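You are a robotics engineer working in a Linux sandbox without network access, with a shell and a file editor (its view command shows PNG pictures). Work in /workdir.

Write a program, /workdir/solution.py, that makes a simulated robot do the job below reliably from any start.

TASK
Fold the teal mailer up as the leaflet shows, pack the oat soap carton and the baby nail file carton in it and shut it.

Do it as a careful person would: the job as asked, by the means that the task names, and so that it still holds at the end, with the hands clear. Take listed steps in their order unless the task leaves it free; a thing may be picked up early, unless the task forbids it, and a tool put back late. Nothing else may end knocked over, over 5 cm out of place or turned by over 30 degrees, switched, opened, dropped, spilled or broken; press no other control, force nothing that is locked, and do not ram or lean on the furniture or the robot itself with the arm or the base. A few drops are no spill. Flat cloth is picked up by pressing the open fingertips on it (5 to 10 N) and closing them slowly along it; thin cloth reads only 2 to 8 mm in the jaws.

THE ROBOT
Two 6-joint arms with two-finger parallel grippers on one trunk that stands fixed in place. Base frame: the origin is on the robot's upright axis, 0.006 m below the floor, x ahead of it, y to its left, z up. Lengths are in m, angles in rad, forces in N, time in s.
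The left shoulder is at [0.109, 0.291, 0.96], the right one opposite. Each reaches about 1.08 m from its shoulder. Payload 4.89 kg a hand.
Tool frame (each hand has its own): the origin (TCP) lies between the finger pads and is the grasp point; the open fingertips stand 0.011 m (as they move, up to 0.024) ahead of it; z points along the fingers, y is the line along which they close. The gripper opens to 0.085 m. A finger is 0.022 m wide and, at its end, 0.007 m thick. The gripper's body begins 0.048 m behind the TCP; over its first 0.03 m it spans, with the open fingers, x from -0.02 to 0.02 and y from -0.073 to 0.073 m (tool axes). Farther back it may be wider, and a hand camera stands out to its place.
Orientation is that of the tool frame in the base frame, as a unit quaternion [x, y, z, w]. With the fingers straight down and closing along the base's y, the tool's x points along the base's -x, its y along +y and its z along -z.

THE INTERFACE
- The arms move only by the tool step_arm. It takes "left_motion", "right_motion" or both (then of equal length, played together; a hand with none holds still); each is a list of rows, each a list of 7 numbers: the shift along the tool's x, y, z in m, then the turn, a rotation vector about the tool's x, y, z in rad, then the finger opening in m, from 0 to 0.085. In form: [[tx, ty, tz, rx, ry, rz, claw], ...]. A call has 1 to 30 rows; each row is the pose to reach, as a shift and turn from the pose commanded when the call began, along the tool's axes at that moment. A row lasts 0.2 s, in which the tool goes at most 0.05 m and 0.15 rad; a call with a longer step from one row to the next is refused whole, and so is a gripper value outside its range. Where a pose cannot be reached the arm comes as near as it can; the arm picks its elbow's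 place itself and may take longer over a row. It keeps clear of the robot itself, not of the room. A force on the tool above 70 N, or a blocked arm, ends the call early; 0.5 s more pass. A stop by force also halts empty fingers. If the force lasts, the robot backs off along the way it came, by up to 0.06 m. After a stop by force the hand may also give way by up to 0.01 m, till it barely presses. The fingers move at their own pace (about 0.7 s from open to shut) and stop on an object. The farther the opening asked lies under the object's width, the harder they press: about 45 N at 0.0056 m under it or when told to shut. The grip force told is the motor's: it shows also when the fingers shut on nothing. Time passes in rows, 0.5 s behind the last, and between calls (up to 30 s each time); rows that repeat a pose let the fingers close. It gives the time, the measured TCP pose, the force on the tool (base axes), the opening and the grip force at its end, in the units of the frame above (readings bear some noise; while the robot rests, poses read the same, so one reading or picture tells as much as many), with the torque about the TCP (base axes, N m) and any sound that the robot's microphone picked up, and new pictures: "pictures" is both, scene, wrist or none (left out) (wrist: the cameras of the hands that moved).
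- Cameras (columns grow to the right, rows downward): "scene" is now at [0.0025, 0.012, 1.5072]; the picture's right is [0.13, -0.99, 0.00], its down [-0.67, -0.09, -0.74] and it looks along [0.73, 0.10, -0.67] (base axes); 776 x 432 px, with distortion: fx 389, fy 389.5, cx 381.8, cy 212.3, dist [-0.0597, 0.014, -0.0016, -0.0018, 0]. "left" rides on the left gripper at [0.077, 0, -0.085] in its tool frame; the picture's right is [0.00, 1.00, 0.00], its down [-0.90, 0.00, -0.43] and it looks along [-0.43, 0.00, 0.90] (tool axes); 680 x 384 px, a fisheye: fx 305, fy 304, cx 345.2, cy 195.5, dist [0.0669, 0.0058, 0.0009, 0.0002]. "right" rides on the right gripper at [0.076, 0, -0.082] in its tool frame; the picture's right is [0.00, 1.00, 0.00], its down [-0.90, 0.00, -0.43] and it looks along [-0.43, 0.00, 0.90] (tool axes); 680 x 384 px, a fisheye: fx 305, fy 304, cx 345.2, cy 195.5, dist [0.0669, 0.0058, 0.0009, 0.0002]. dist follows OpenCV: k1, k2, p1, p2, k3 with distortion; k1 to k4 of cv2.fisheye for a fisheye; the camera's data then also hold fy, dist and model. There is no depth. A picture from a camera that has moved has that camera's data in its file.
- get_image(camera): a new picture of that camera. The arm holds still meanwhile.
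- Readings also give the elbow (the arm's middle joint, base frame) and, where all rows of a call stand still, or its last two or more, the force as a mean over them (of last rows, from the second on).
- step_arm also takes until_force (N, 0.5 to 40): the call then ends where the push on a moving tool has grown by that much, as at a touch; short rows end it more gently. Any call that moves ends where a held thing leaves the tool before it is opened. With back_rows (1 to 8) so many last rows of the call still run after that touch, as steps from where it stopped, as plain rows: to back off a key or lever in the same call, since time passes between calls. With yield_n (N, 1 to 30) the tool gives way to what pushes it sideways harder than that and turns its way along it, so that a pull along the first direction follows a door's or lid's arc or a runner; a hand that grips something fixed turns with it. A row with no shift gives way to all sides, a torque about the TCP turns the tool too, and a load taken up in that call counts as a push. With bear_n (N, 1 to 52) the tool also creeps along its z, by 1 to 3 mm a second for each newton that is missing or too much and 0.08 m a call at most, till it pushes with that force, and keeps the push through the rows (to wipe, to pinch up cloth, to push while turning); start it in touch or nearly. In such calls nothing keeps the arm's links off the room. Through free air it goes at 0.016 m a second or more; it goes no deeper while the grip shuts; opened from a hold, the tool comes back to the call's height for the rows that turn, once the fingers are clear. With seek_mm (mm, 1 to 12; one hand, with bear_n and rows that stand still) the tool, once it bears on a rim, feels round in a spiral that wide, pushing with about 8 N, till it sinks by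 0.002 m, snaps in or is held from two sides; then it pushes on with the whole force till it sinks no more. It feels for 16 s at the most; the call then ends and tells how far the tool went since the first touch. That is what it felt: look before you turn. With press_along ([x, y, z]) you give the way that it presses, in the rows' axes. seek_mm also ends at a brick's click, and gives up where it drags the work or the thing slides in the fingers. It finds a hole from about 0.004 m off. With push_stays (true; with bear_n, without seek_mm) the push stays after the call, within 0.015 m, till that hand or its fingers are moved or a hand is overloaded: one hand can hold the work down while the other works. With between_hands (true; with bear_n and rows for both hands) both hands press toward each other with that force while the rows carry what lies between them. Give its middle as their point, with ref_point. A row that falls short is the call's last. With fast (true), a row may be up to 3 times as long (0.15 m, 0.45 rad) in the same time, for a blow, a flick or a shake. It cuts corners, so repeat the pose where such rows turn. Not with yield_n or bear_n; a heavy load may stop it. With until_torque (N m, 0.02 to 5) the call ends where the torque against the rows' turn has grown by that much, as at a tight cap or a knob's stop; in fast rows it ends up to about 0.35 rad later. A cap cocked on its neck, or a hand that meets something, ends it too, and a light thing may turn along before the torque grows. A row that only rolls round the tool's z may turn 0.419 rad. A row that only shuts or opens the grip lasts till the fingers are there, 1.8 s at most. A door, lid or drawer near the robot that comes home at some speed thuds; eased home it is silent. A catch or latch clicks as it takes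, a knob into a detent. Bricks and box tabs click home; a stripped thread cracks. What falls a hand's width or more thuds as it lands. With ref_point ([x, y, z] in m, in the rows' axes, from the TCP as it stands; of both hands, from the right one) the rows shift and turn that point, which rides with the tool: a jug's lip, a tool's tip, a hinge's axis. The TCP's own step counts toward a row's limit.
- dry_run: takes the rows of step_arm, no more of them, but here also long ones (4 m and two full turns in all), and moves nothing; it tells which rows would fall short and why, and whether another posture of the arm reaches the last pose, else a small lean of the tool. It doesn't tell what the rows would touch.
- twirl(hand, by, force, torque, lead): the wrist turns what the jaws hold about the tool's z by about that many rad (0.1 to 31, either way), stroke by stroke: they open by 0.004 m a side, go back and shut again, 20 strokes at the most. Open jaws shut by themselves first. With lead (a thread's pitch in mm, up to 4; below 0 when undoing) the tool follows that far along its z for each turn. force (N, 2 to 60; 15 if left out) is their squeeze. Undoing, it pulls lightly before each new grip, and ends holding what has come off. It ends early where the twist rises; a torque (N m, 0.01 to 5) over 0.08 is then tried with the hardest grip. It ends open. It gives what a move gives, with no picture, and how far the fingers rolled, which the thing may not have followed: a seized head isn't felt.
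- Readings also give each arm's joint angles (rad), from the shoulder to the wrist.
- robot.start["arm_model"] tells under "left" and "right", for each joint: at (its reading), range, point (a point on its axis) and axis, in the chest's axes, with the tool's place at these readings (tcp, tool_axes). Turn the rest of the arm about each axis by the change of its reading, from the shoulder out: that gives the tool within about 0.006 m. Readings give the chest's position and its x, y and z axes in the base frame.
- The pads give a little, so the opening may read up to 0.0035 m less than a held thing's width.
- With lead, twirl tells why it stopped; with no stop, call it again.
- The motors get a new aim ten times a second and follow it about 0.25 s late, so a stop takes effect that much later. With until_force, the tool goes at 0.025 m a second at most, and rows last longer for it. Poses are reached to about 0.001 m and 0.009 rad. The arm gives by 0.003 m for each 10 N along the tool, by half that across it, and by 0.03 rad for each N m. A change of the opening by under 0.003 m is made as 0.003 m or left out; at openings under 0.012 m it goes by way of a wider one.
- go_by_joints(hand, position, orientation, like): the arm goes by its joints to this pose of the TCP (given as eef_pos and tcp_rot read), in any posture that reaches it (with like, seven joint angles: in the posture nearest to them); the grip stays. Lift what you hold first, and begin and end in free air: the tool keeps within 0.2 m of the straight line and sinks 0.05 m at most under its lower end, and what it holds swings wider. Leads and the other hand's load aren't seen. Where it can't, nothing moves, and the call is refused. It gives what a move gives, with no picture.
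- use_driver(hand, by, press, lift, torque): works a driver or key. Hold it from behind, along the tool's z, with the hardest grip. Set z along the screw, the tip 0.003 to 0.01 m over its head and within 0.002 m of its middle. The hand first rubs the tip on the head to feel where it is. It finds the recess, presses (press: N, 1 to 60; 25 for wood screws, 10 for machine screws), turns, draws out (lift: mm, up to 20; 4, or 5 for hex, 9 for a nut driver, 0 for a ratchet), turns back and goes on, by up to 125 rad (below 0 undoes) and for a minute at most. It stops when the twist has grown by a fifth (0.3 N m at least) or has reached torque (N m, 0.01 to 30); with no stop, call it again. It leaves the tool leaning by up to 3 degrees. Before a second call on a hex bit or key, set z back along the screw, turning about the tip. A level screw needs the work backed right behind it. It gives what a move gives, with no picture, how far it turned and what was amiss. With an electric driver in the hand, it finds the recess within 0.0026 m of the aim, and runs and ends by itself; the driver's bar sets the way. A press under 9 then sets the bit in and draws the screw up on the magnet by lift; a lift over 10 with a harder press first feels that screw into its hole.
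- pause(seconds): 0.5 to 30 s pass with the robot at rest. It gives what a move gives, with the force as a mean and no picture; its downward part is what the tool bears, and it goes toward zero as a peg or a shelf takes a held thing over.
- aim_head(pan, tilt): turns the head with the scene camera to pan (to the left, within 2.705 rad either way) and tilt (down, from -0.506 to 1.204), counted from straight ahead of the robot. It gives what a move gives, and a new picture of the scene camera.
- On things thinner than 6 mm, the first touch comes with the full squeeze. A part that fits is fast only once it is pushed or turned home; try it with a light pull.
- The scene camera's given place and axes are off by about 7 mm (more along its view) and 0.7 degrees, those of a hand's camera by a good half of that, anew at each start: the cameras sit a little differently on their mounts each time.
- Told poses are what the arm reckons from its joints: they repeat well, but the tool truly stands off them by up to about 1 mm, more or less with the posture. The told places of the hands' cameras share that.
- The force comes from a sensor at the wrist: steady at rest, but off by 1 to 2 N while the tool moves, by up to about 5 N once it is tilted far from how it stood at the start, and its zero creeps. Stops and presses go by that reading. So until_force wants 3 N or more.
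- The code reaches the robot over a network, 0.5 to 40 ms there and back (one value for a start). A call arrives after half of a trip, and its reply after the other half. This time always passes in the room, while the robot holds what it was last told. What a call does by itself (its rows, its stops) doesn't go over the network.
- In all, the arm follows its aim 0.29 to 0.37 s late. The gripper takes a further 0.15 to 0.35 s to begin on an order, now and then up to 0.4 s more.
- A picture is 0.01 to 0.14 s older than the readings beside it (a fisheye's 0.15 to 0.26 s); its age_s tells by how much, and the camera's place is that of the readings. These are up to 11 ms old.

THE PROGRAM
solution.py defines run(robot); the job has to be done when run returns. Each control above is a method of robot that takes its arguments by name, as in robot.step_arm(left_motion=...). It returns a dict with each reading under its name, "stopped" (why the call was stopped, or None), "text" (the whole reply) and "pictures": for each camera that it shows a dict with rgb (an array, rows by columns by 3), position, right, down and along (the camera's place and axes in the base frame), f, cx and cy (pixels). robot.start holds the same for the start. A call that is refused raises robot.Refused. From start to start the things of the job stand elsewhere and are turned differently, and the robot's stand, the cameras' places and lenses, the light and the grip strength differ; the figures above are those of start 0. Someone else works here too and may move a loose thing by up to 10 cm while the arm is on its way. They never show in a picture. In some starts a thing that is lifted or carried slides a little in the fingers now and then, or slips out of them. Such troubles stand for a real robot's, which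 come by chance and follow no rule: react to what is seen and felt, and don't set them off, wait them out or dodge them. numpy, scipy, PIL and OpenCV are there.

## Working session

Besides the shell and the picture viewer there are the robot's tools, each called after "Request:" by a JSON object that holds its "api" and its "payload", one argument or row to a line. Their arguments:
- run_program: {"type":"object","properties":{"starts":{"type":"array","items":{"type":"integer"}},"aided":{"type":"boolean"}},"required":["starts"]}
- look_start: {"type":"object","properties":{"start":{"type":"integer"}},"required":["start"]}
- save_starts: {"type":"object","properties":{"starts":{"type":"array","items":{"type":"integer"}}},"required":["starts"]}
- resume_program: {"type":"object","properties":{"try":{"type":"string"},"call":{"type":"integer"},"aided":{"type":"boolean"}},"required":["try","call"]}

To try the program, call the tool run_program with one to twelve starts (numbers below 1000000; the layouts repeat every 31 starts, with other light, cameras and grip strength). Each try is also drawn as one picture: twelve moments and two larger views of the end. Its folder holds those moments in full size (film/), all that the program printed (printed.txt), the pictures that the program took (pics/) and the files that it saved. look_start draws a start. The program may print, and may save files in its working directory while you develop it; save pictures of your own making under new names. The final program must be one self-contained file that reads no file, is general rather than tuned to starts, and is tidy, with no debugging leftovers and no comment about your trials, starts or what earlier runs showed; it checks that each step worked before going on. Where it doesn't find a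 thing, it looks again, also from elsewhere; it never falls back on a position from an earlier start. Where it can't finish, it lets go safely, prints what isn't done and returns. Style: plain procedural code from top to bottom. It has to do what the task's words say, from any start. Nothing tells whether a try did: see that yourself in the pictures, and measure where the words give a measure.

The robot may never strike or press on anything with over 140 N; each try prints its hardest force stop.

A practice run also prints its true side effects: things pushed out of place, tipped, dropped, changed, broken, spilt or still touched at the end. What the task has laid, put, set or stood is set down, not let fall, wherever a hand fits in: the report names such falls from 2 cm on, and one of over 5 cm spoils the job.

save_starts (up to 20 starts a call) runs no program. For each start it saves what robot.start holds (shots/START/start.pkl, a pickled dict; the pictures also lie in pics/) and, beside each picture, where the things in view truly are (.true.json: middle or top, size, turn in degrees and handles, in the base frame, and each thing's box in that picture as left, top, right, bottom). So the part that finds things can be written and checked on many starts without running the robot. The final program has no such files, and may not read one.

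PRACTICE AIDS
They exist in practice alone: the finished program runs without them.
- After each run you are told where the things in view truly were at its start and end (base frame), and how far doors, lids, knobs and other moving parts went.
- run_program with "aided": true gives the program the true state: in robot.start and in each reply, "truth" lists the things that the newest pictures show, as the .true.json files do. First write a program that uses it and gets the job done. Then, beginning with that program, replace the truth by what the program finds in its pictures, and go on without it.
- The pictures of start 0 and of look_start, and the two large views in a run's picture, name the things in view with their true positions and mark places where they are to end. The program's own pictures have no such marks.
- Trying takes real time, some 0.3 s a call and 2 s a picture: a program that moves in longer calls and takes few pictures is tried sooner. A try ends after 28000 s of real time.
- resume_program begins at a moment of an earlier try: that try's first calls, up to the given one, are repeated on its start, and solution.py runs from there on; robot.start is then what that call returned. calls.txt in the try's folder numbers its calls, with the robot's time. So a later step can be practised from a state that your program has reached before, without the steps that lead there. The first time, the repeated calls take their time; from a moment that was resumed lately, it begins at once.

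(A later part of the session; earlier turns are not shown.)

```bash
cd /workdir && ls && cat build.sh && wc -l src/*.py dev/*.py && cat src/10_model.py src/20_camera.py
```

```text
a.png
build.sh
dev
geo.py
last.sh
m0.png
m1.png
mont.py
pics
runs
shots
solution.py
src
start0
t1.py
t2.py
t3.py
tab.py
top.py
top2.py
cd /workdir; cat src/[0-9]*.py > dev/main.py
   124 src/10_model.py
    84 src/20_camera.py
   176 src/30_fit.py
   190 src/40_motion.py
   130 src/50_place.py
   222 src/60_fold.py
    23 dev/cam.py
    10 dev/kin.py
    94 dev/lib.py
   926 dev/main.py
    20 dev/off.py
   175 dev/steps.py
    67 dev/wrap.py
  2241 total
"""Folds the teal mailer, packs the two cartons in it and shuts it.

Lengths are in mm and angles in degrees. The mailer's frame has its origin on the table under the
middle of the mailer's floor, X to the right, Y toward the lid and Z up. A side is -1 (left) or 1 (right).
"""
import re
from types import SimpleNamespace

import cv2
import numpy as np
from scipy import ndimage
from scipy.spatial.transform import Rotation

LEFT, RIGHT = 'left', 'right'
HAND = {-1: LEFT, 1: RIGHT}
SIDE = {LEFT: -1, RIGHT: 1}
CAMERAS = ('scene', LEFT, RIGHT)
UP = np.array([0., 0., 1.])
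CARD = 3.0
HINGES = ['front', 'back', 'lid', 'tuck'] + [f'{hand} {part}' for hand in (LEFT, RIGHT) for part in (
    'front ear', 'back ear', 'outer', 'top', 'inner', 'wing')]

# The link to the robot, its newest readings and the poses that its hands were last sent to.
arm = SimpleNamespace(robot=None, model=None, now={}, aim={}, heard='')
# All that the cameras measure: the mailer's place, size and hinge angles, and how the cameras sit.
known = {}


class Trouble(Exception):
    """A step of the job did not work."""


def sind(a):
    return np.sin(np.radians(a))


def cosd(a):
    return np.cos(np.radians(a))


def unit(v):
    v = np.asarray(v, float)
    return v / np.linalg.norm(v, axis=-1, keepdims=True)


def turn(axis, angle):
    return Rotation.from_rotvec(np.eye(3)['xyz'.index(axis)] * np.radians(angle))


def to_room(points, state=known):
    return turn('z', state['yaw']).apply(points) + [state['x'], state['y'], state['z']]


def to_mailer(points, state=known):
    return turn('z', -state['yaw']).apply(np.subtract(points, [state['x'], state['y'], state['z']]))


# ---------------------------------------------------------------- the mailer's shape

def pattern(state):
    """The flat blank as {panel: (parent, point on the hinge, hinge axis, convex outline)}.

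    'wide' and 'deep' are half the floor's width and depth, 'high' is the height of the walls."""
    w, d, h = state['wide'], state['deep'], state['high']
    lid, tuck, top, inner = d + h, 3 * d + h - 3.1, w + h, w + h + 6.8

    def across_x(half):
        return half + [(-x, y) for x, y in half[::-1]]

    def across_y(half):
        return half + [(x, -y) for x, y in half[::-1]]

    ear = [(w - 3.3 + x, d + y) for x, y in ((0, 3), (48, 3), (52, 7.5), (52, h - 18), (28, h - 4.5), (0, h - 3))]
    wing = [(w - 11.6 + x, lid + y * d / 56.5) for x, y in (
        (0, 1.5), (20.3, 8.5), (36.3, 21.5), (48.3, 37.5), (54.8, 53.5), (54.8, 83.5), (0, 103))]
    flap = [(w - x, tuck + y) for x, y in ((17.3, 0), (21.3, h - 16.4), (25, h - 10), (31, h - 7.4))]
    panels = {
        'floor': (None, (0, 0), (1, 0), across_x([(w, -d), (w, d)])),
        'front': ('floor', (0, -d), (-1, 0), across_x([(w - 3, -d), (w - 3, .5 - lid)])),
        'back': ('floor', (0, d), (1, 0), across_x([(w - 3, d), (w - 3, lid)])),
        'lid': ('back', (0, lid), (1, 0), across_x([(w - 11, lid), (w - 11, tuck)])),
        'tuck': ('lid', (0, tuck), (1, 0), across_x(flap))}
    for s, hand in HAND.items():
        for part, parent, x, outline in (
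                ('front ear', 'front', w - 3.3, [(x, -y) for x, y in ear]),
                ('back ear', 'back', w - 3.3, ear),
                ('outer', 'floor', w, across_y([(w, d + 1), (top, d + 1)])),
                ('top', f'{hand} outer', top, across_y([(top, d - 3), (inner, d - 3)])),
                ('inner', f'{hand} top', inner, across_y([(inner, d - 3.3), (inner + h - 1.6, d - 6)])),
                ('wing', 'lid', w - 11.6, wing)):
            panels[f'{hand} {part}'] = (parent, (s * x, 0), (0, -s), [(s * x, y) for x, y in outline])
    return panels


def folded(state):
    """The panels as they stand in the room: a list of (axes, origin, anticlockwise outline)."""
    frames = {None: (turn('z', state['yaw']).as_matrix(), to_room(UP * CARD / 2, state))}
    panels = []
    for name, (parent, point, axis, outline) in pattern(state).items():
        axes, origin = frames[parent]
        turned = axes @ cv2.Rodrigues(np.radians(state.get(name, 0)) * np.array([*axis, 0.]))[0]
        frames[name] = turned, origin + (axes - turned) @ [*point, 0]
        outline = np.array(outline, float)
        panels.append((*frames[name], outline if cv2.contourArea(np.float32(outline), True) > 0 else outline[::-1]))
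    return panels


def cast(panels, eye, ways):
    """For each ray: the panel whose teal face it meets first (-1 for a cut edge or none), and how far off."""
    face, nearest = np.full(len(ways), -1), np.full(len(ways), np.inf)
    for index, (axes, origin, outline) in enumerate(panels):
        sides = np.roll(outline, -1, 0) - outline
        normals = np.r_[[UP, -UP], np.c_[sides[:, 1], -sides[:, 0], 0 * sides[:, 0]]]
        room = np.r_[CARD / 2, CARD / 2, (normals[2:, :2] * outline).sum(1)] - normals @ axes.T @ (eye - origin)
        rate = normals @ axes.T @ ways.T + 1e-12
        depth = room[:, None] / rate
        entry = np.where(rate < 0, depth, -np.inf)
        enters, leaves = entry.max(0), np.where(rate > 0, depth, np.inf).min(0)
        hit = (enters > 0) & (enters < leaves) & (enters < nearest)
        nearest[hit] = enters[hit]
        face[hit] = np.where(entry[:, hit].argmax(0) < 2, index, -1)
    return face, nearest


# ---------------------------------------------------------------- cameras

def mount_keys(camera):
    return [f'{camera} mount {i}' for i in range(6)]


def camera_pose(view, state=known):
    """A camera's place and axes (rows: right, down, along), corrected for how it sits on its mount."""
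    error = np.array([state.get(key, 0.) for key in mount_keys(view['camera'])])
    axes = np.array([view['right'], view['down'], view['along']])
    return 1000 * np.array(view['position']) + error[:3] @ axes, cv2.Rodrigues(np.radians(error[3:]))[0] @ axes


def project(view, points, state=known):
    eye, axes = camera_pose(view, state)
    x, y, z = np.moveaxis((points - eye) @ axes.T, -1, 0)
    k = view['dist']
    if view['model'] == 'fisheye':
        r = np.hypot(x, y) + 1e-9
        angle = np.arctan2(r, z)
        x, y = np.array([x, y]) * angle * np.polyval([*k[3::-1], 1], angle ** 2) / r
    else:
        x, y = np.clip(np.array([x, y]) / np.maximum(z, 1), -3, 3)
        r = x * x + y * y
        gain = np.polyval([k[4], k[1], k[0], 1], r)
        x, y = (x * gain + 2 * k[2] * x * y + k[3] * (r + 2 * x * x),
                y * gain + 2 * k[3] * x * y + k[2] * (r + 2 * y * y))
    return np.stack([x * view['f'] + view['cx'], y * view['fy'] + view['cy']], -1)


def camera_rays(view, pixels):
    """The ways in which these pixels look, in the camera's axes."""
    lens = np.array([[view['f'], 0, view['cx']], [0, view['fy'], view['cy']], [0, 0, 1.]])
    undistort = cv2.fisheye.undistortPoints if view['model'] == 'fisheye' else cv2.undistortPoints
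    flat = undistort(np.array(pixels, float).reshape(-1, 1, 2), lens, np.array(view['dist'], float))[:, 0]
    return unit(np.c_[flat, np.ones(len(flat))])


def in_picture(view, pixels, border=0):
    return ((pixels >= border) & (pixels <= np.array(view['rgb'].shape[1::-1]) - 1 - border)).all(-1)


def sample(image, pixels):
    return ndimage.map_coordinates(image, [pixels[..., 1], pixels[..., 0]], order=1, mode='nearest')


def robot_balls(camera):
    """Balls (x, y, z, radius) that cover the parts of the robot which this camera may see."""
    balls = []
    for hand in (LEFT, RIGHT):
        tcp, tool, gap = measured(hand)
        end = finger_end(gap)
        parts = [(0, s * y, z, r) for s in (-1, 1) for y, z, r in (
            (gap / 2 + 4, end - 7, 14), (gap / 2 + 4, end - 20, 14), (gap / 2 + 8, end - 34, 16),
            (gap / 2 + 20, end - 48, 19), (gap / 4 + 10, end - 60, 22), (gap / 4 + 42, end - 68, 19), (58, -68, 19))]
        if camera != hand:
            parts += [(0, 0, z, 48) for z in (-80, -120, -160, -200)] + [(50, 0, -105, 35), (85, 0, -100, 40)]
        balls += [[*tcp + tool.apply(part[:3]), part[3]] for part in parts]
        joints = [*wrist_points(hand, tcp, tool), 1000 * np.array(arm.now[f'{hand}_elbow'])]
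        joints += [point + 1.3 * (joints[1] - joints[2]) for point in (joints[3], shoulder(hand))]
        balls += [[*point, 68] for a, b in zip(joints, joints[1:]) for point in np.linspace(a, b, 7)]
    return np.array(balls)


def unhidden(view, eye, ways, depth):
    """Which rays get this far without meeting the robot."""
    centres, radii = view['balls'][:, :3] - eye, view['balls'][:, 3]
    along = ways @ centres.T
    meets = ((centres ** 2).sum(1) - along ** 2 < radii ** 2) & (along > 0) & (along - radii < depth[:, None])
    return ~meets.any(1)


def make_view(camera, picture):
    """A picture together with how teal its pixels are and a coarse grid of its rays."""
    red, green, blue = np.moveaxis(np.float32(picture['rgb']), -1, 0)
    teal = (green + blue) / 2 - red
    red, green, blue = (cv2.GaussianBlur(channel, (0, 0), 1) for channel in (red, green, blue))
    mask = (np.minimum(green, blue) > 1.15 * red + 5) & (blue < 1.55 * green + 5) & (green < 1.55 * blue + 5)
    view = dict(picture, camera=camera, teal=teal, mask=np.float32(mask), balls=robot_balls(camera))
    step = 4 if camera == 'scene' else 7
    pixels = np.mgrid[3:mask.shape[1]:step, 3:mask.shape[0]:step].reshape(2, -1).T
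    return dict(view, rays=camera_rays(view, pixels), ray_teal=mask[pixels[:, 1], pixels[:, 0]])
```

```bash
cd /workdir && cat src/30_fit.py src/40_motion.py
```

```text
# ---------------------------------------------------------------- finding the mailer in pictures

def agreement(views, state):
    """How many rays show teal where this state has the mailer, and how many should but don't."""
    panels, shown, missing = folded(state), 0, 0
    for view in views:
        eye, axes = camera_pose(view, state)
        ways = view['rays'] @ axes
        near = np.linalg.norm(np.cross(ways, to_room([0, 50, 50], state) - eye), axis=1) < 270
        face, depth = cast(panels, eye, ways[near])
        hit = face >= 0
        teal = view['ray_teal'][near][hit][unhidden(view, eye, ways[near][hit], depth[hit])]
        shown, missing = shown + teal.sum(), missing + (~teal).sum()
    return shown, missing


def score(views, **changes):
    return np.subtract(*agreement(views, {**known, **changes}))


def covers(views):
    shown, missing = agreement(views, known)
    return missing < .12 * shown


def search(views, steps, halvings=3):
    """Steps the named measures, in ever smaller steps, for as long as more of the teal gets covered."""
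    best = score(views)
    for scale in .5 ** np.arange(halvings):
        before = None
        while before != best:
            before = best
            for key, step in steps.items():
                for value in known[key] + np.array([1, -1]) * step * scale:
                    found = score(views, **{key: value})
                    if found > best + 1:
                        best, known[key] = found, value
                        break


def on_panels(panels, owners, spots):
    axes, origins = (np.array([panel[i] for panel in panels])[owners] for i in (0, 1))
    return np.einsum('nij,nj->ni', axes, spots) + origins


def edge_matches(view, panels, span):
    """Pairs spots on the rims of the teal faces with the place, within span pixels, where the teal ends."""
    eye, camera = camera_pose(view)
    rim = []
    for index, (axes, origin, outline) in enumerate(panels):
        facing = np.sign(axes[:, 2] @ (eye - origin))
        for a, b in zip(outline, np.roll(outline, -1, 0)):
            count, way = int(np.linalg.norm(b - a) / 4), unit(b - a) * facing
            rim += [(index, *a + (b - a) * (i + 1) / (count + 1), facing * CARD / 2, *way, 0) for i in range(count)]
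    rim = np.array(rim)
    owners, spots = rim[:, 0].astype(int), rim[:, 1:4]
    points = on_panels(panels, owners, spots)
    pixels = project(view, points)
    normals = unit(project(view, on_panels(panels, owners, spots + rim[:, 4:])) - pixels + 1e-9) @ [[0, 1], [-1, 0]]
    keep = in_picture(view, pixels, span + 4) & (unit(points - eye) @ camera[2] > .4)
    keep &= unhidden(view, eye, unit(points - eye), np.linalg.norm(points - eye, axis=1))
    if keep.any():
        inside, outside = (cast(panels, eye, camera_rays(view, (pixels + k * normals)[keep]) @ camera)[0]
                           for k in (-3, 2))
        keep[keep] = (inside == owners[keep]) & (outside < 0)
    owners, spots, pixels, normals = owners[keep], spots[keep], pixels[keep], normals[keep]
    offsets = np.arange(-span - 2, span + 2.1, .25)
    line = pixels[:, None] + offsets[:, None] * normals[:, None]
    teal = ndimage.gaussian_filter1d(sample(view['teal'], line), 2.5, axis=1)
    ends = (np.roll(sample(view['mask'], line), 8, 1) > .5) & (np.roll(teal, -8, 1) < .5 * np.roll(teal, 8, 1))
    drop = (np.roll(teal, 1, 1) - np.roll(teal, -1, 1)) * ends * (abs(offsets) <= span)
    peaks = drop * (drop >= np.roll(drop, 1, 1)) * (drop >= np.roll(drop, -1, 1)) / (1 + (offsets / span) ** 2)
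    found = peaks.max(1) > 1
    seen = pixels + offsets[peaks.argmax(1), None] * normals
    return owners[found], spots[found], seen[found], normals[found], len(found)


def refine(views, spreads, spans=(14, 9, 5, 3, 3)):
    """Fits the named measures, each known to about its spread, to the edges. Gives the share of edges that fit."""
    keys, spread = list(spreads), np.array(list(spreads.values()))
    prior = np.array([known.setdefault(key, 0.) for key in keys])
    for span in spans:
        matches = [edge_matches(view, folded(known), span) for view in views]

        def misses(state):
            panels = folded(state)
            return np.concatenate([((project(view, on_panels(panels, owners, spots), state) - seen) * normals).sum(1)
                                   for view, (owners, spots, seen, normals, _) in zip(views, matches)])

        miss, values = misses(known), np.array([known[key] for key in keys])
        slopes = np.array([(misses({**known, key: known[key] + .01}) - miss) / .01 for key in keys]).T
        change = np.zeros(len(keys))
        for width in np.geomspace(span, max(.7, span / 5), 5):
            weighted = slopes.T / (1 + ((miss + slopes @ change) / width) ** 2) ** 2 / 4
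            change = -np.linalg.solve(weighted @ slopes + np.diag(spread ** -2.),
                                      weighted @ miss + (values - prior) / spread ** 2)
        known.update(zip(keys, values + change))
    return (abs(misses(known)) < 2).sum() / max(30, sum(match[4] for match in matches))


def find_blank(view):
    """Fits the flat blank to the teal patches, largest first; a patch's size gives a first height of the table."""
    eye, axes = camera_pose(view)
    parts = [cv2.moments(np.float32(panel[3])) for panel in pattern(known).values()]
    area, moment = (sum(part[key] for part in parts) for key in ('m00', 'm01'))
    contours = cv2.findContours(np.uint8(view['mask']), cv2.RETR_EXTERNAL, cv2.CHAIN_APPROX_NONE)[0]
    for contour in sorted(contours, key=cv2.contourArea, reverse=True)[:8]:
        ways = camera_rays(view, contour) @ axes
        if cv2.contourArea(contour) < 2000 or ways[:, 2].max() > -.2:
            continue
        patch = cv2.moments(np.float32(ways[:, :2] / -ways[:, 2:]))
        middle = eye + np.sqrt(area / patch['m00'] ** 3) * np.array([patch['m10'], patch['m01'], -patch['m00']])
        guesses = [dict(zip('xyz', middle - turn('z', yaw).apply([0, moment / area, 0])), yaw=yaw)
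                   for yaw in range(-270, 90, 15)]
        known.update(max(guesses, key=lambda guess: score([view], **guess)))
        search([view], dict(x=16, y=16, z=16, yaw=6))
        if score([view]) > 200 and refine([view], dict(x=50, y=50, z=50, yaw=10)) > .7:
            return True
    return False


def top_view(view, x, y, z):
    """The picture's colours, as logarithms, at these places on a level plane; NaN where they can't be seen."""
    points = np.stack([x, y, np.full(x.shape, z)], -1)
    pixels = project(view, points)
    colours = np.log(8 + np.stack([sample(np.float32(view['rgb'][..., i]), pixels) for i in range(3)], -1))
    teal = sample(cv2.dilate(view['mask'], np.ones((5, 5))), pixels) > 0
    return np.where((in_picture(view, pixels) & ~teal)[..., None], colours, np.nan)


def find_table_edge(view):
    """The near edge of the table's top as (a point on it, the way into the table), or None."""
    inward, sideways = np.meshgrid(np.arange(-380., -30, 2), np.arange(-400., 401, 12), indexing='ij')
    lines = []
    for heading in np.arange(-40, 40.1, .5):
        c, s = cosd(heading), sind(heading)
        red = top_view(view, known['x'] + c * inward - s * sideways, known['y'] + s * inward + c * sideways, known['z'])[..., 0]
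        rise = np.clip(np.roll(red, -2, 0) - np.roll(red, 2, 0), -.3, .3)[2:-2]
        rise = np.nansum(rise, 1) / np.maximum(np.isfinite(rise).sum(1), 20)
        lines.append(((np.maximum(rise, 0) ** 3).sum(), heading, red))
    _, heading, red = max(lines, key=lambda line: line[0])
    level = np.exp(np.ma.median(np.ma.masked_invalid(red), axis=1).filled(0))
    rise = np.gradient(level)
    foot = np.argmax(ndimage.uniform_filter1d(rise, 15)[8:-8]) + 8
    peaks = [i for i in range(foot - 7, min(foot + 14, len(rise) - 1))
             if rise[i - 1] <= rise[i] >= rise[i + 1] and rise[i] > .3 * rise[foot - 7:foot + 8].max()]
    if not peaks:
        return None
    way = np.array([cosd(heading), sind(heading)])
    return np.array([known['x'], known['y']]) + way * inward[peaks[-1], 0], way


def find_tray(view, edge):
    """The corners of the white tray, an oblong that is bluer than the wood all round it, or None."""
    x, y = np.meshgrid(np.arange(350., 1300, 4), np.arange(-900., 900, 4), indexing='ij')
    colours = top_view(view, x, y, known['z'] + 5)
    blue = colours[..., 2] - colours[..., :2].mean(-1)
    inward = (x - edge[0][0]) * edge[1][0] + (y - edge[0][1]) * edge[1][1]
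    wood = (inward > 0) & (np.hypot(x - known['x'], y - known['y']) < 400)
    light = colours[..., 2] > np.nanmedian(colours[..., 2][wood]) - .3
    blue = np.float32(np.where(light & (inward > 0), np.clip(blue - np.nanmedian(blue[wood]), -.05, .3), 0))
    i, j = 4 * np.mgrid[-40:41, -40:41]
    trays = []
    for angle in range(0, 180, 5):
        u, v = i * cosd(angle) + j * sind(angle), j * cosd(angle) - i * sind(angle)
        steps = []
        for out, along, half in ((u - 105, v, 70), (-u - 105, v, 70), (v - 70, u, 105), (-v - 70, u, 105)):
            inner, outer = ((abs(out + offset) < 9) & (abs(along) < half) for offset in (12, -15))
            steps.append(cv2.filter2D(blue, -1, inner / inner.sum() - outer / outer.sum()))
        contrast = (np.min(steps, 0) * np.mean(np.maximum(steps, 0), 0)) * (inward > 60) * (inward < 520)
        best = np.unravel_index(contrast.argmax(), x.shape)
        trays.append((contrast[best], (x[best], y[best]), angle))
    contrast, middle, angle = max(trays)
    return cv2.boxPoints((middle, (215, 145), angle)) if contrast > .04 ** 2 else None


# ---------------------------------------------------------------- moving the hands

def pointing(z, x):
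    """The tool's orientation with its fingers along z and its camera toward x."""
    z = unit(z)
    x = unit(x - z * np.dot(x, z))
    return Rotation.from_matrix(np.c_[x, np.cross(z, x), z])


DOWN = pointing(-UP, [0, -1, 0])


def finger_end(gap):
    """How far the finger ends stand ahead of the TCP."""
    return 24 - .935 * (57.2 - np.sqrt(57.2 ** 2 - (gap / 2 - 5.1) ** 2))


def measured(hand):
    return (1000 * np.array(arm.now[f'{hand}_eef_pos']), Rotation.from_quat(arm.now[f'{hand}_tcp_rot']),
            float(np.clip(1000 * arm.now[f'{hand}_finger_gap'], 0, 85)))


def shoulder(hand):
    return 1000 * (np.array(arm.now['chest position']) + arm.model[hand]['point'][0])


def wrist_points(hand, tcp, tool):
    """Where the three joints of the wrist are for this pose of the tool, from the hand inward."""
    along = tool.apply(UP)
    outer = tcp - 242 * along
    x, y, _ = outer - shoulder(hand)
    heading = np.arctan2(y, x) - SIDE[hand] * np.arcsin(min(1, 127 / np.hypot(x, y)))
    across = np.array([-np.sin(heading), np.cos(heading), 0])
    middle = outer - 100 * unit(np.cross(along, across))
    return outer, middle, middle - SIDE[hand] * 127 * across


def spare_reach(hand, target):
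    """How much farther the arm could stretch at this pose."""
    return 817 - np.linalg.norm(wrist_points(hand, *target[:2])[2] - shoulder(hand))


def pose(point, tool, gap=0, at=(0, 0, 0), state=known):
    """The target that puts a spot on the hand (at, from between the finger ends) on a point of the mailer's frame."""
    tool = turn('z', state['yaw']) * tool
    return to_room(point, state) - tool.apply(at + UP * finger_end(gap)), tool, gap


def lean_for_reach(hand, point, tool, axis):
    """The least lean, outward (axis y) or to the front (axis x), with which the hand gets to a point."""
    leans = [turn(axis, angle * (SIDE[hand] if axis == 'y' else 1)) for angle in range(0, 25, 4)]
    return next((lean for lean in leans if spare_reach(hand, pose(point, lean * tool)) > 10), leans[-1])


def shifted(hand, by, gap=None):
    tcp, tool, old_gap = arm.aim[hand]
    return tcp + turn('z', known['yaw']).apply(by), tool, old_gap if gap is None else gap


def where(hand, at=(0, 0, 0)):
    tcp, tool, gap = measured(hand)
    return to_mailer(tcp + tool.apply(at + UP * finger_end(gap)))


def force(hand):
    return turn('z', -known['yaw']).apply(arm.now.get(f'{hand}_mean force', arm.now[f'{hand}_force']))


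def between(a, b, share):
    """A target on the way from a to b; the finger ends go straight."""
    tool = a[1] * Rotation.from_rotvec((a[1].inv() * b[1]).as_rotvec() * share)
    start, end = (target[0] + target[1].apply(24 * UP) for target in (a, b))
    return start + (end - start) * share - tool.apply(24 * UP), tool, b[2]


def rows_through(stops, step):
    """Cuts the way through the stops, each {hand: target}, into rows of at most step."""
    rows, last = [], arm.aim
    for stop in stops:
        count = max(max(np.linalg.norm(target[0] - last[hand][0]) / step, (last[hand][1].inv() * target[1]).magnitude() / .14)
                    for hand, target in stop.items())
        rows += [{hand: between(last[hand], target, share) for hand, target in stop.items()}
                 for share in np.linspace(0, 1, int(count) + 2)[1:]]
        last = stop
    return rows


def move_hands(paths, step=42, wait=0, carrying=False, **options):
    """Takes the hands through their lists of targets, then rests for wait rows. Gives why it stopped, or None."""
    stops = [{hand: path[min(i, len(path) - 1)] for hand, path in paths.items()}
             for i in range(max(map(len, paths.values())) + wait)]
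    for _ in range(20):
        stops = rows_through(stops, step)
        motions = {f'{hand}_motion': [] for hand in paths}
        for row in stops[:30]:
            for hand, (tcp, tool, gap) in row.items():
                back = arm.aim[hand][1].inv()
                motions[f'{hand}_motion'].append(
                    np.r_[back.apply(tcp - arm.aim[hand][0]) / 1000, (back * tool).as_rotvec(), gap / 1000].tolist())
        arm.now = arm.robot.step_arm(**motions, **options)
        text, stopped = arm.now['text'], arm.now['stopped']
        arm.heard += ' '.join(re.findall('heard:.*', text))
        row = re.search(r'stopped in row (\d+)', text) or re.search(r'out of reach[^(]*?(\d+) \(', text)
        done = min(int(row[1]) if row else 30, len(stops))
        for hand, target in stops[done - 1].items():
            strayed = stopped or 'bear_n' in options or f'{hand} hand out of reach' in text
            arm.aim[hand] = (*measured(hand)[:2], target[2]) if strayed else target
        # Card that merely springs off a finger is told as a held thing leaving it.
        if stopped and (carrying or 'left the tool' not in text):
            return text
        stops = stops[max(0, done - 2) if stopped else done:]
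        if not stops:
            return None
    return arm.now['text']


def move(hand, *targets, **options):
    stopped = move_hands({hand: targets}, **options)
    if stopped and 'until_force' not in options and not options.get('carrying'):
        raise Trouble(f'the {hand} hand was stopped on its way')
    return stopped


def travel(paths):
    """Moves through free air, lets the hands come to rest and takes up any drift of their aim."""
    for _ in range(2):
        if move_hands(paths, wait=2):
            raise Trouble('a hand was stopped on its way')
        astray = [hand for hand in paths if np.linalg.norm(measured(hand)[0] - paths[hand][-1][0]) > 2.5]
        for hand in paths:
            arm.aim[hand] = (*between(arm.aim[hand], measured(hand), 1 if hand in astray else .4)[:2], arm.aim[hand][2])
        paths = {hand: paths[hand][-1:] for hand in astray}
        if not paths:
            return


def touch_down(paths, push=4):
    if not move_hands(paths, step=5, until_force=push):
        raise Trouble('the fingers felt nothing under them')


def hold_down(hand, spot, tool, gap, push):
    """Presses the mailer's floor on the table with spread finger ends, and keeps pressing."""
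    travel({hand: [pose([*spot, 110], tool, gap), pose([*spot, 18], tool, gap)]})
    touch_down({hand: [pose([*spot, -8], tool, gap)]})
    down = arm.aim[hand][1].inv().apply(-UP).tolist()
    move(hand, arm.aim[hand], wait=7, bear_n=push, push_stays=True, press_along=down)
    if force(hand)[2] < push / 2:
        raise Trouble(f'the {hand} hand does not bear on the mailer')


def rest_pose(hand):
    """Beside the mailer, with all of it in the hand camera's view."""
    return pose([SIDE[hand] * 200, -80, 180], turn('z', SIDE[hand] * 15) * turn('y', SIDE[hand] * 30) * DOWN, 84)


def lift_off(hand):
    """A hand that has pressed on something aims deeper than it stands; a short lift puts that right."""
    travel({hand: [shifted(hand, UP * (45 - min(25, where(hand)[2])))]})


def withdraw(*hands):
    """Lifts the hands straight off their work and takes them to their rest poses."""
    for hand in hands:
        if where(hand)[2] < 100:
            lift_off(hand)
    travel({hand: [shifted(hand, UP * max(0, 120 - where(hand)[2])), rest_pose(hand)] for hand in hands})


def take_views(*cameras):
    return [make_view(camera, arm.robot.get_image(camera=camera)['pictures'][camera]) for camera in cameras]


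def track(cameras, *hinges):
    """Measures anew where the mailer lies and how its hinges stand; the named ones may have moved far."""
    views = take_views(*cameras)
    steps = dict(dict.fromkeys(hinges, 12), x=4, y=4, yaw=2)
    search(views, steps, 2)
    if not covers(views):
        views += take_views(*{'scene', LEFT, RIGHT}.difference(cameras))
        guesses = [dict(x=known['x'] + x, y=known['y'] + y, yaw=known['yaw'] + yaw)
                   for x in range(-105, 106, 35) for y in range(-105, 106, 35) for yaw in (-25, 0, 25)]
        known.update(max(guesses, key=lambda guess: score(views, **guess)))
        search(views, dict(steps, x=16, y=16, yaw=8), 4)
        if not covers(views):
            raise Trouble('the mailer does not look as it should')
    bent = {hinge: 15 if hinge in hinges else 6 for hinge in HINGES if known[hinge] or hinge in hinges}
    return refine(views, dict(bent, x=10, y=10, yaw=5))
```

```bash
cd /workdir && cat src/50_place.py src/60_fold.py
```

```text
# ---------------------------------------------------------------- laying the blank ready

def begin(robot):
    arm.robot, arm.now, arm.model = robot, robot.start, robot.start['arm_model']
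    arm.aim = {hand: measured(hand) for hand in (LEFT, RIGHT)}
    known.clear()
    known.update(dict.fromkeys(HINGES, 0.), wide=93.3, deep=56.5, high=63.)


def survey():
    """With the arms out of the way, finds the blank, the table's near edge and the tray."""
    height = max(arm.robot.start[f'{hand}_eef_pos'][2] for hand in (LEFT, RIGHT)) * 1000
    travel({hand: [(np.array([450, -s * 560, height]), turn('z', -90) * DOWN, 84)] for s, hand in HAND.items()})
    pan, tilt = arm.now['head pan, tilt']
    for more_pan, more_tilt in ((0, 0), (-.3, .1), (.3, .1), (-.7, 0), (.7, 0), (0, -.2)):
        if more_pan or more_tilt:
            arm.robot.aim_head(pan=pan + more_pan, tilt=min(1.2, tilt + more_tilt))
        view, = take_views('scene')
        if find_blank(view):
            known['edge'] = find_table_edge(view)
            known['tray'] = find_tray(view, known['edge']) if known['edge'] else None
            if known['tray'] is not None:
                return view
    raise Trouble('the flat mailer, the table edge and the tray were not all found')


def tray_clearance(outline, state):
    return -max(cv2.pointPolygonTest(known['tray'], point[:2].tolist(), True) for point in to_room(outline, state))


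def along_edge(sideways, inward, skew=0):
    """A place for the mailer: so far to the left of where it is, so far in from the table's edge, and square to it."""
    point, way = known['edge']
    here = np.array([known['x'], known['y']])
    x, y = here + way * (inward - (here - point) @ way) + sideways * np.array([-way[1], way[0]])
    return dict(x=x, y=y, z=known['z'], yaw=np.degrees(np.arctan2(way[1], way[0])) - 90 + skew)


def best_place(outline, work, inwards):
    """The nearest place, clear of the tray, where the hands reach these (hand, point, tool) of the work to come."""
    places = []
    for sideways in range(-220, 201, 10):
        for inward in inwards:
            for skew in (-8, -4, 0, 4, 8):
                place = along_edge(sideways, inward, skew)
                spare = min(spare_reach(hand, pose(point, tool, state=place)) for hand, point, tool in work)
                places.append((min(spare, 90) - abs(sideways) / 10 - abs(skew) + inward / 5, place))
    for _, place in sorted(places, key=lambda entry: -entry[0]):
        if tray_clearance(outline, place) > 15:
            return place
    raise Trouble('there is no room for the mailer beside the tray')


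def places_between(*stops):
    places = []
    for a, b in zip(stops, stops[1:]):
        count = int(max(np.hypot(b['x'] - a['x'], b['y'] - a['y']) / 12, abs(b['yaw'] - a['yaw']) / 4))
        places += [{key: a[key] + (b[key] - a[key]) * share for key in ('x', 'y', 'z', 'yaw')}
                   for share in np.linspace(0, 1, count + 2)[1:]]
    return places


def measure_blank(scene, views):
    """Fits the blank's place and size, and how the cameras sit, to all these views. Tells whether they agree."""
    search(views[:2], dict(x=8, y=8, z=8, yaw=2))
    spreads = dict(x=30, y=30, z=30, yaw=5)
    for camera in (LEFT, RIGHT, 'scene'):
        spreads.update(zip(mount_keys(camera), (8, 8, 20, .8, .8, .8) if camera == 'scene' else (4, 4, 6, .5, .5, .5)))
    refine(views + [scene], spreads, (20, 14, 9, 5))
    if refine(views + [scene], dict(spreads, **dict.fromkeys(('wide', 'deep', 'high'), len(views) / 4)), (5, 3, 3)) < .7:
        return False
    known['edge'] = find_table_edge(scene) or known['edge']
    tray = find_tray(scene, known['edge'])
    known['tray'] = known['tray'] if tray is None else tray
    return covers([scene])


def slide_blank(scene):
    """Cages the blank between two fingers, set in opposite inside corners of it, and slides it to its best place."""
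    w, d, h = known['wide'], known['deep'], known['high']
    outline = [[*point, 0] for panel in pattern(known).values() for point in panel[3]]
    outline += [[w + 2 * h + 30, y, 0] for y in (-25, 0, 25)]
    work = [(LEFT, [-w, 2 * d + h + 10, 30], turn('y', -8) * DOWN), (LEFT, [-45, 18, 100], DOWN), (RIGHT, [w, 0, 100], DOWN)]
    end = max((-1, 1), key=lambda end: min(
        spare_reach(hand, pose([s * (w + 60), s * end * (d + 15), 0], DOWN)) for s, hand in HAND.items()))

    tools = {s: turn('y', s * 8) * DOWN for s in HAND}
    tools = {s: lean_for_reach(HAND[s], [s * (w + 30), s * end * (d + 25), 40], tools[s], 'y') * tools[s] for s in HAND}

    def corner(s, clear, z, place=known):
        return pose([s * (w + 50 + clear), s * end * (d + 13 + clear), z], tools[s], 44, (0, -s * 22, 0), place)

    travel({hand: [pose([s * (w + 70), s * end * 40 - 40, 140], turn('y', s * 22) * DOWN, 84)] for s, hand in HAND.items()})
    if not measure_blank(scene, take_views(LEFT, RIGHT)):
        return None
    goal = best_place(outline, work, [d + 38])
    ways = [places_between(known, goal)]
    for sideways in (0, 40, 80, 120):
        stop = along_edge(sideways, d + 45)
        ways.append(places_between(known, dict(stop, yaw=known['yaw']), dict(stop, yaw=goal['yaw']), goal))
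    way = max(ways, key=lambda way: min(12, *(tray_clearance(outline, place) for place in way[len(way) // 8:])))
    travel({hand: [corner(s, 12, 20)] for s, hand in HAND.items()})
    touch_down({hand: [corner(s, 12, -20)] for s, hand in HAND.items()})
    table = min(where(hand, (0, -s * 22, 0))[2] for s, hand in HAND.items()) - .3
    travel({hand: [corner(s, 0, table)] + [corner(s, 0, table, place) for place in way + [goal] * 2]
            + [corner(s, 8, table + 3, goal), corner(s, 8, 120, goal)] for s, hand in HAND.items()})
    return goal


def lay_blank_ready():
    """Brings the blank to where both arms reach it, with its front wall standing out over the table's edge."""
    scene = survey()
    for _ in range(4):
        goal = slide_blank(scene)
        scene = survey()
        if not goal or np.hypot(goal['x'] - known['x'], goal['y'] - known['y']) > 25:
            continue
        views = []
        for (x, y, z), heading, lean in (
                ((130, -20, 190), 0, 8), ((170, 30, 160), 90, 12), ((170, -40, 110), 45, 15), ((200, -80, 180), 15, 30)):
            travel({hand: [pose([s * x, y, z], turn('y', s * lean) * turn('z', s * heading) * DOWN, 84)]
                    for s, hand in HAND.items()})
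            views += take_views(LEFT, RIGHT)
        if measure_blank(scene, views) and abs(goal['yaw'] - known['yaw']) < 5:
            point, way = known['edge']
            if abs(([known['x'], known['y']] - point) @ way - known['deep'] - 38) < 9:
                return
    raise Trouble('the blank did not slide to where it can be folded')


# ---------------------------------------------------------------- folding the walls

def hold_floor(hand):
    """Holds the floor down from this hand's side, clear of the other side's wall."""
    s = SIDE[hand]
    hold_down(hand, [s * 40, 0], turn('y', s * 17) * pointing(-UP, [s, 0, 0]), 30, 38)


def pad_under(s, hinge, a, r, lean, gap=44):
    """The outer pad's end under a flap on this side, which stands at the angle a, r from a point on its hinge."""
    point = np.add(hinge, [r * cosd(a) + 1.5 * sind(a), 0, 1.5 + r * sind(a) - 1.5 * cosd(a)]) * [s, 1, 1]
    return pose(point, turn('y', s * lean) * DOWN, gap, (0, -s * gap / 2, 0))


def get_under_flap(s, hinge, length, name):
    """Lifts a flat flap by the pad's friction on its cut edge until its crease keeps it ajar, then slips the pad under it."""
    hand = HAND[s]
    for push in (11, 14, 17, 20, None):
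        if known[name] > 9:
            break
        if not push:
            raise Trouble(f'the {name} flap could not be lifted')
        tcp, tool, gap = pad_under(s, hinge, 0, length + 8, 8)
        travel({hand: [(tcp + z * UP, tool, gap) for z in (40, 9)]})
        touch_down({hand: [(tcp - 10 * UP, tool, gap)]})
        pivot, idle, r = hinge + where(hand, (0, -s * gap / 2, 0)) * UP, force(hand), length - 3.5
        for angles in ((0,), (0,), (0, .7, 1.4, 2.2, 3, 4.5, 6.5, 9), (12, 15, 18, 21), (25, 29, 33), (39, 45, 51)):
            move(hand, *[pad_under(s, pivot, a, r - a / 20, 8 + a / 4) for a in angles], step=42 if any(angles) else 3)
            felt = (force(hand) - idle) @ [s * cosd(angles[-1]), 0, sind(angles[-1])]
            r -= np.clip((push - felt) / 3, -3, 3.5)
            if felt < 2 and any(angles):
                break
        move(hand, *[arm.aim[hand]] * 10, pad_under(s, pivot, angles[-1], length + 15, 20))
        travel({hand: [pad_under(s, pivot, 35, length + 45, 30)]})
        known[name] = 18 if felt >= 2 else 1
        track([hand, 'scene'], name)
    travel({hand: [pad_under(s, hinge, 30, length + 40, 45), pad_under(s, hinge, 3, length + 15, 45)]})
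    move(hand, pad_under(s, hinge, 4, length - 14, 45), step=12)


def fold_back_wall():
    """Swings the lid, and the back wall with it, over by the left wing, so far that the wall's crease stays."""
    w, d, h = known['wide'], known['deep'], known['high']
    peak, tilt, wing = 136, 72, 60

    def carry(wall, lid, gap=0, depth=22):
        spot = [11.6 - w - depth * cosd(wing), 66.5, depth * sind(wing)]
        point = [0, d, 1.5] + turn('x', wall).apply([0, h, 0]) + turn('x', lid).apply(spot)
        return pose(point, turn('x', lid) * turn('y', wing - 90) * DOWN, gap)

    hold_down(RIGHT, [45, -30], turn('z', 35) * turn('x', 30) * DOWN, 60, 45)
    track([LEFT, 'scene'])
    hinge = [w - 11.6, d + h + 66.5, 0]
    get_under_flap(-1, hinge, 54.8, 'left wing')
    move(LEFT, *[pad_under(-1, hinge, a, r, 45) for a, r in ((20, 39), (35, 35), (45, 22))],
         *[pad_under(-1, hinge, wing, 22, 90 - wing, gap) for gap in (44, 36, 28, 20, 12)], carry(0, 0), step=12, wait=4)
    if not 1 < measured(LEFT)[2] < 6:
        raise Trouble('the left wing could not be pinched')
    move(LEFT, *[carry(a, tilt * sind(a * 90 / peak)) for a in np.linspace(0, peak, 21)], wait=20)
    move(LEFT, *[carry(*angles) for angles in np.linspace((peak, tilt), (80, 55), 9)], *[carry(80, 55, 50, 26)] * 2)
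    travel({LEFT: [carry(80, 55, 50, 85), rest_pose(LEFT)]})
    withdraw(RIGHT)
    known.update({'back': 66, 'lid': -25, 'left wing': 30})
    track(CAMERAS, 'back', 'lid', 'left wing')


def fold_front_wall():
    """Pushes the front wall up and over, from under the table's edge, while the left hand holds the floor."""
    d, h = known['deep'], known['high']

    def under(a, r):
        point = [65, -d - r * cosd(a) - 1.5 * sind(a), 1.5 + r * sind(a) - 1.5 * cosd(a)]
        return pose(point, turn('x', 45) * DOWN, 0, (-11, 0, 0))

    travel({RIGHT: [under(35, h + 70), under(-8, h + 30), under(-14, h - 4)]})
    move(RIGHT, under(0, h - 6), under(12, h - 10), *[under(a, h - 15) for a in np.linspace(24, 134, 16)], wait=20)
    travel({RIGHT: [under(a, h - 13) for a in range(120, 50, -15)] + [under(50, h + 50), rest_pose(RIGHT)]})
    known['front'] = 74
    track(CAMERAS, 'front')


def fold_ear(s, wall):
    """Bends an ear of the front or back wall far inward, so that it springs back to about square."""
    hand, end, tool = HAND[s], 1 if wall == 'back' else -1, turn('y', s * 45) * DOWN
    w, d, raised = known['wide'], known['deep'], turn('x', end * known[wall])

    def against(a, clear=0):
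        normal = raised.apply([s * sind(a), 0, -cosd(a)])
        point = [s * (w - 3.3), end * d, 1.5] + raised.apply([s * 40 * cosd(a), end * 32, 40 * sind(a)])
        spot = np.clip(3 * tool.inv().apply(normal), -1, 1) * [-11, -7, 0]
        return pose(point + (1.5 + clear) * normal, tool, 0, spot)

    tcp, *rest = against(0, 10)
    travel({hand: [(tcp + turn('z', known['yaw']).apply(by), *rest) for by in ([s * 40, 0, 60], [s * 40, 0, 10], [0, 0, 0])]})
    move(hand, *[against(a) for a in np.linspace(0, 145, 16)], wait=20)
    travel({hand: [against(a) for a in np.linspace(145, 70, 6)] + [pose([s * (w + 70), 0, 75], tool, 60)]})
    known[f'{hand} {wall} ear'] = 82
    track(CAMERAS, wall, f'{hand} {wall} ear')


def fold_until(hinge, least, fold, *arguments):
    for _ in range(3):
        fold(*arguments)
        if known[hinge] > least:
            return
    raise Trouble(f'the {hinge} crease did not stay folded')


def fold_walls_and_ears():
    fold_until('back', 40, fold_back_wall)
    hold_down(LEFT, [-45, 18], DOWN, 40, 38)
    track([RIGHT, 'scene'])
    fold_until('front', 45, fold_front_wall)
    for wall in ('front', 'back'):
        fold_until(f'right {wall} ear', 60, fold_ear, 1, wall)
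    withdraw(LEFT, RIGHT)
    hold_floor(RIGHT)
    track([LEFT, 'scene'])
    for wall in ('front', 'back'):
        fold_until(f'left {wall} ear', 60, fold_ear, -1, wall)


def raise_side(s):
    """Creases the outer side wall by standing it up together with the flap that hangs on it."""
    hand, w, h = HAND[s], known['wide'], known['high']
    get_under_flap(s, [w + h + 3.7, 0, 0], h + 1.5, f'{hand} inner')
    stages = np.linspace((6, h + 52, 45), (92, h + 40, 10), 12)
    move(hand, *[pad_under(s, [w, 0, 0], *stage) for stage in stages], wait=12)
    travel({hand: [pad_under(s, [w, 0, 0], *stage) for stage in (
        (75, h + 44, 15), (55, h + 48, 25), (55, h + 105, 25), (40, h + 110, 25))]})
    known.update({f'{hand} outer': 36, f'{hand} inner': 20})
    track([hand, 'scene'], f'{hand} outer', f'{hand} inner')


def square_walls():
    """Presses on the right ears and draws them together, which stands the front and back wall upright."""
    tool, x, h, push = pointing(-UP, [1, 0, 0]), known['wide'] + 2.2, known['high'], 11
    tool = lean_for_reach(RIGHT, [x, 0, h + 30], tool, 'y') * tool

    def ridge(gap):
        return np.sqrt((h + 3) ** 2 - (52 - gap / 2) ** 2)

    lift_off(RIGHT)
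    travel({RIGHT: [shifted(RIGHT, 45 * UP), pose([x, 0, h + 30], tool, 84), pose([x, 0, h + 13], tool, 84)]})
    idle = force(RIGHT)
    touch_down({RIGHT: [pose([x, 0, h - 12], tool, 84)]})
    y, z = 0, where(RIGHT)[2] - push / 3.3 - ridge(84)
    for gap in range(78, 29, -6):
        move(RIGHT, shifted(RIGHT, 0 * UP, gap), pose([x, y, z + ridge(gap)], tool, gap), wait=2)
        felt = force(RIGHT) - idle
        y, z = y + np.clip(felt[1] / 8, -1, 1), z + np.clip((felt[2] - push) / 5, -1.5, 1.5)


def roll_side(s):
    """Rolls the inner wall over the ears with one finger while the other backs the outer wall. Tells if it went down."""
    hand, w, h = HAND[s], known['wide'], known['high']

    def on_inner(outer, inner, r):
        return np.array([w + (h + 6.5) * cosd(outer) + r * cosd(inner) + 1.5 * sind(inner),
                         1.5 + (h + 6.5) * sind(outer) + r * sind(inner) - 1.5 * cosd(inner)])

    def upper(spot, lean, gap):
        return pose([s * spot[0], 0, spot[1]], turn('y', s * lean) * DOWN, gap, (0, s * gap / 2, 0))

    def fork(inner, r, below):
        across = on_inner(90, inner, r) - [w + 2.7, h - below]
        return upper(on_inner(90, inner, r), np.degrees(np.arctan2(across[1], -across[0])), np.hypot(*across))

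    travel({hand: [upper(on_inner(8, a, r), 46, 14) for a, r in ((45, 115), (20, 85), (24, 48))]})
    idle = force(hand)[2]
    move(hand, *[upper(on_inner(a, a + 28, 48), 54, min(60, 1.5 * a)) for a in range(16, 89, 8)], step=15)
    for stage in ((135, 46, 7), (150, 44, 13), (165, 42, 20), (180, 40, 21), (190, 39, 22), (200, 39, 23),
                  (210, 38, 25), (220, 38, 27), (230, 38, 29), (240, 38, 30), (250, 38, 30)):
        move(hand, fork(*stage), step=5, wait=1)
        if force(hand)[2] - idle > 14:
            return False
    return True


def seat_side(s):
    """With the double wall between its pads, the hand presses the ridge down with its palm until the tabs click."""
    hand, x, tool = HAND[s], s * (known['wide'] - 3.5), turn('x', 38) * DOWN
    z = known['high'] - 51
    arm.heard = ''
    move(hand, pose([x - s * .8, 36, z + 16], tool, 15), *[pose([x, 36, z + 16], tool, 8.5)] * 4, step=10)
    move(hand, pose([x, 36, z], tool, 8.5), step=3)
    while z > -35 and force(hand)[2] < 52 and arm.heard.count('click') < 2:
        z -= 4
        move(hand, pose([x, 36, z], tool, 8.5))
    move(hand, pose([x, 36, z - 2], tool, 8.5), wait=3)
    move(hand, *[pose([x, 36, known['high'] - 41], tool, 8.5)] * 2)
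    return 'click' in arm.heard


def fold_side(s):
    hand, other = HAND[s], HAND[-s]
    fold_until(f'{hand} outer', 18, raise_side, s)
    if s < 0:
        square_walls()
    if not roll_side(s):
        raise Trouble(f'the {hand} inner wall jammed')
    tool = lean_for_reach(hand, [s * known['wide'], 0, 32], DOWN, 'x') * DOWN
    move(hand, pose([s * (known['wide'] - 3.5), 0, 32], tool, 9), wait=4)
    if s < 0:
        lift_off(other)
        hold_floor(other)
    move(hand, pose([s * (known['wide'] - 4.3), 0, 32], tool, 15), wait=2)
    if not seat_side(s):
        raise Trouble(f'the {hand} tabs did not click')
    move(hand, *[shifted(hand, 0 * UP, 30)] * 3, shifted(hand, [0, -36, 70], 30))
    withdraw(LEFT, RIGHT)
    known.update({f'{hand} {part}': 90 for part in ('outer', 'top', 'inner', 'front ear', 'back ear')}, front=88, back=88)
    track(CAMERAS, 'lid', 'left wing')


def fold_sides():
    fold_side(-1)
    hold_floor(LEFT)
    track([RIGHT, 'scene'])
    fold_side(1)
```

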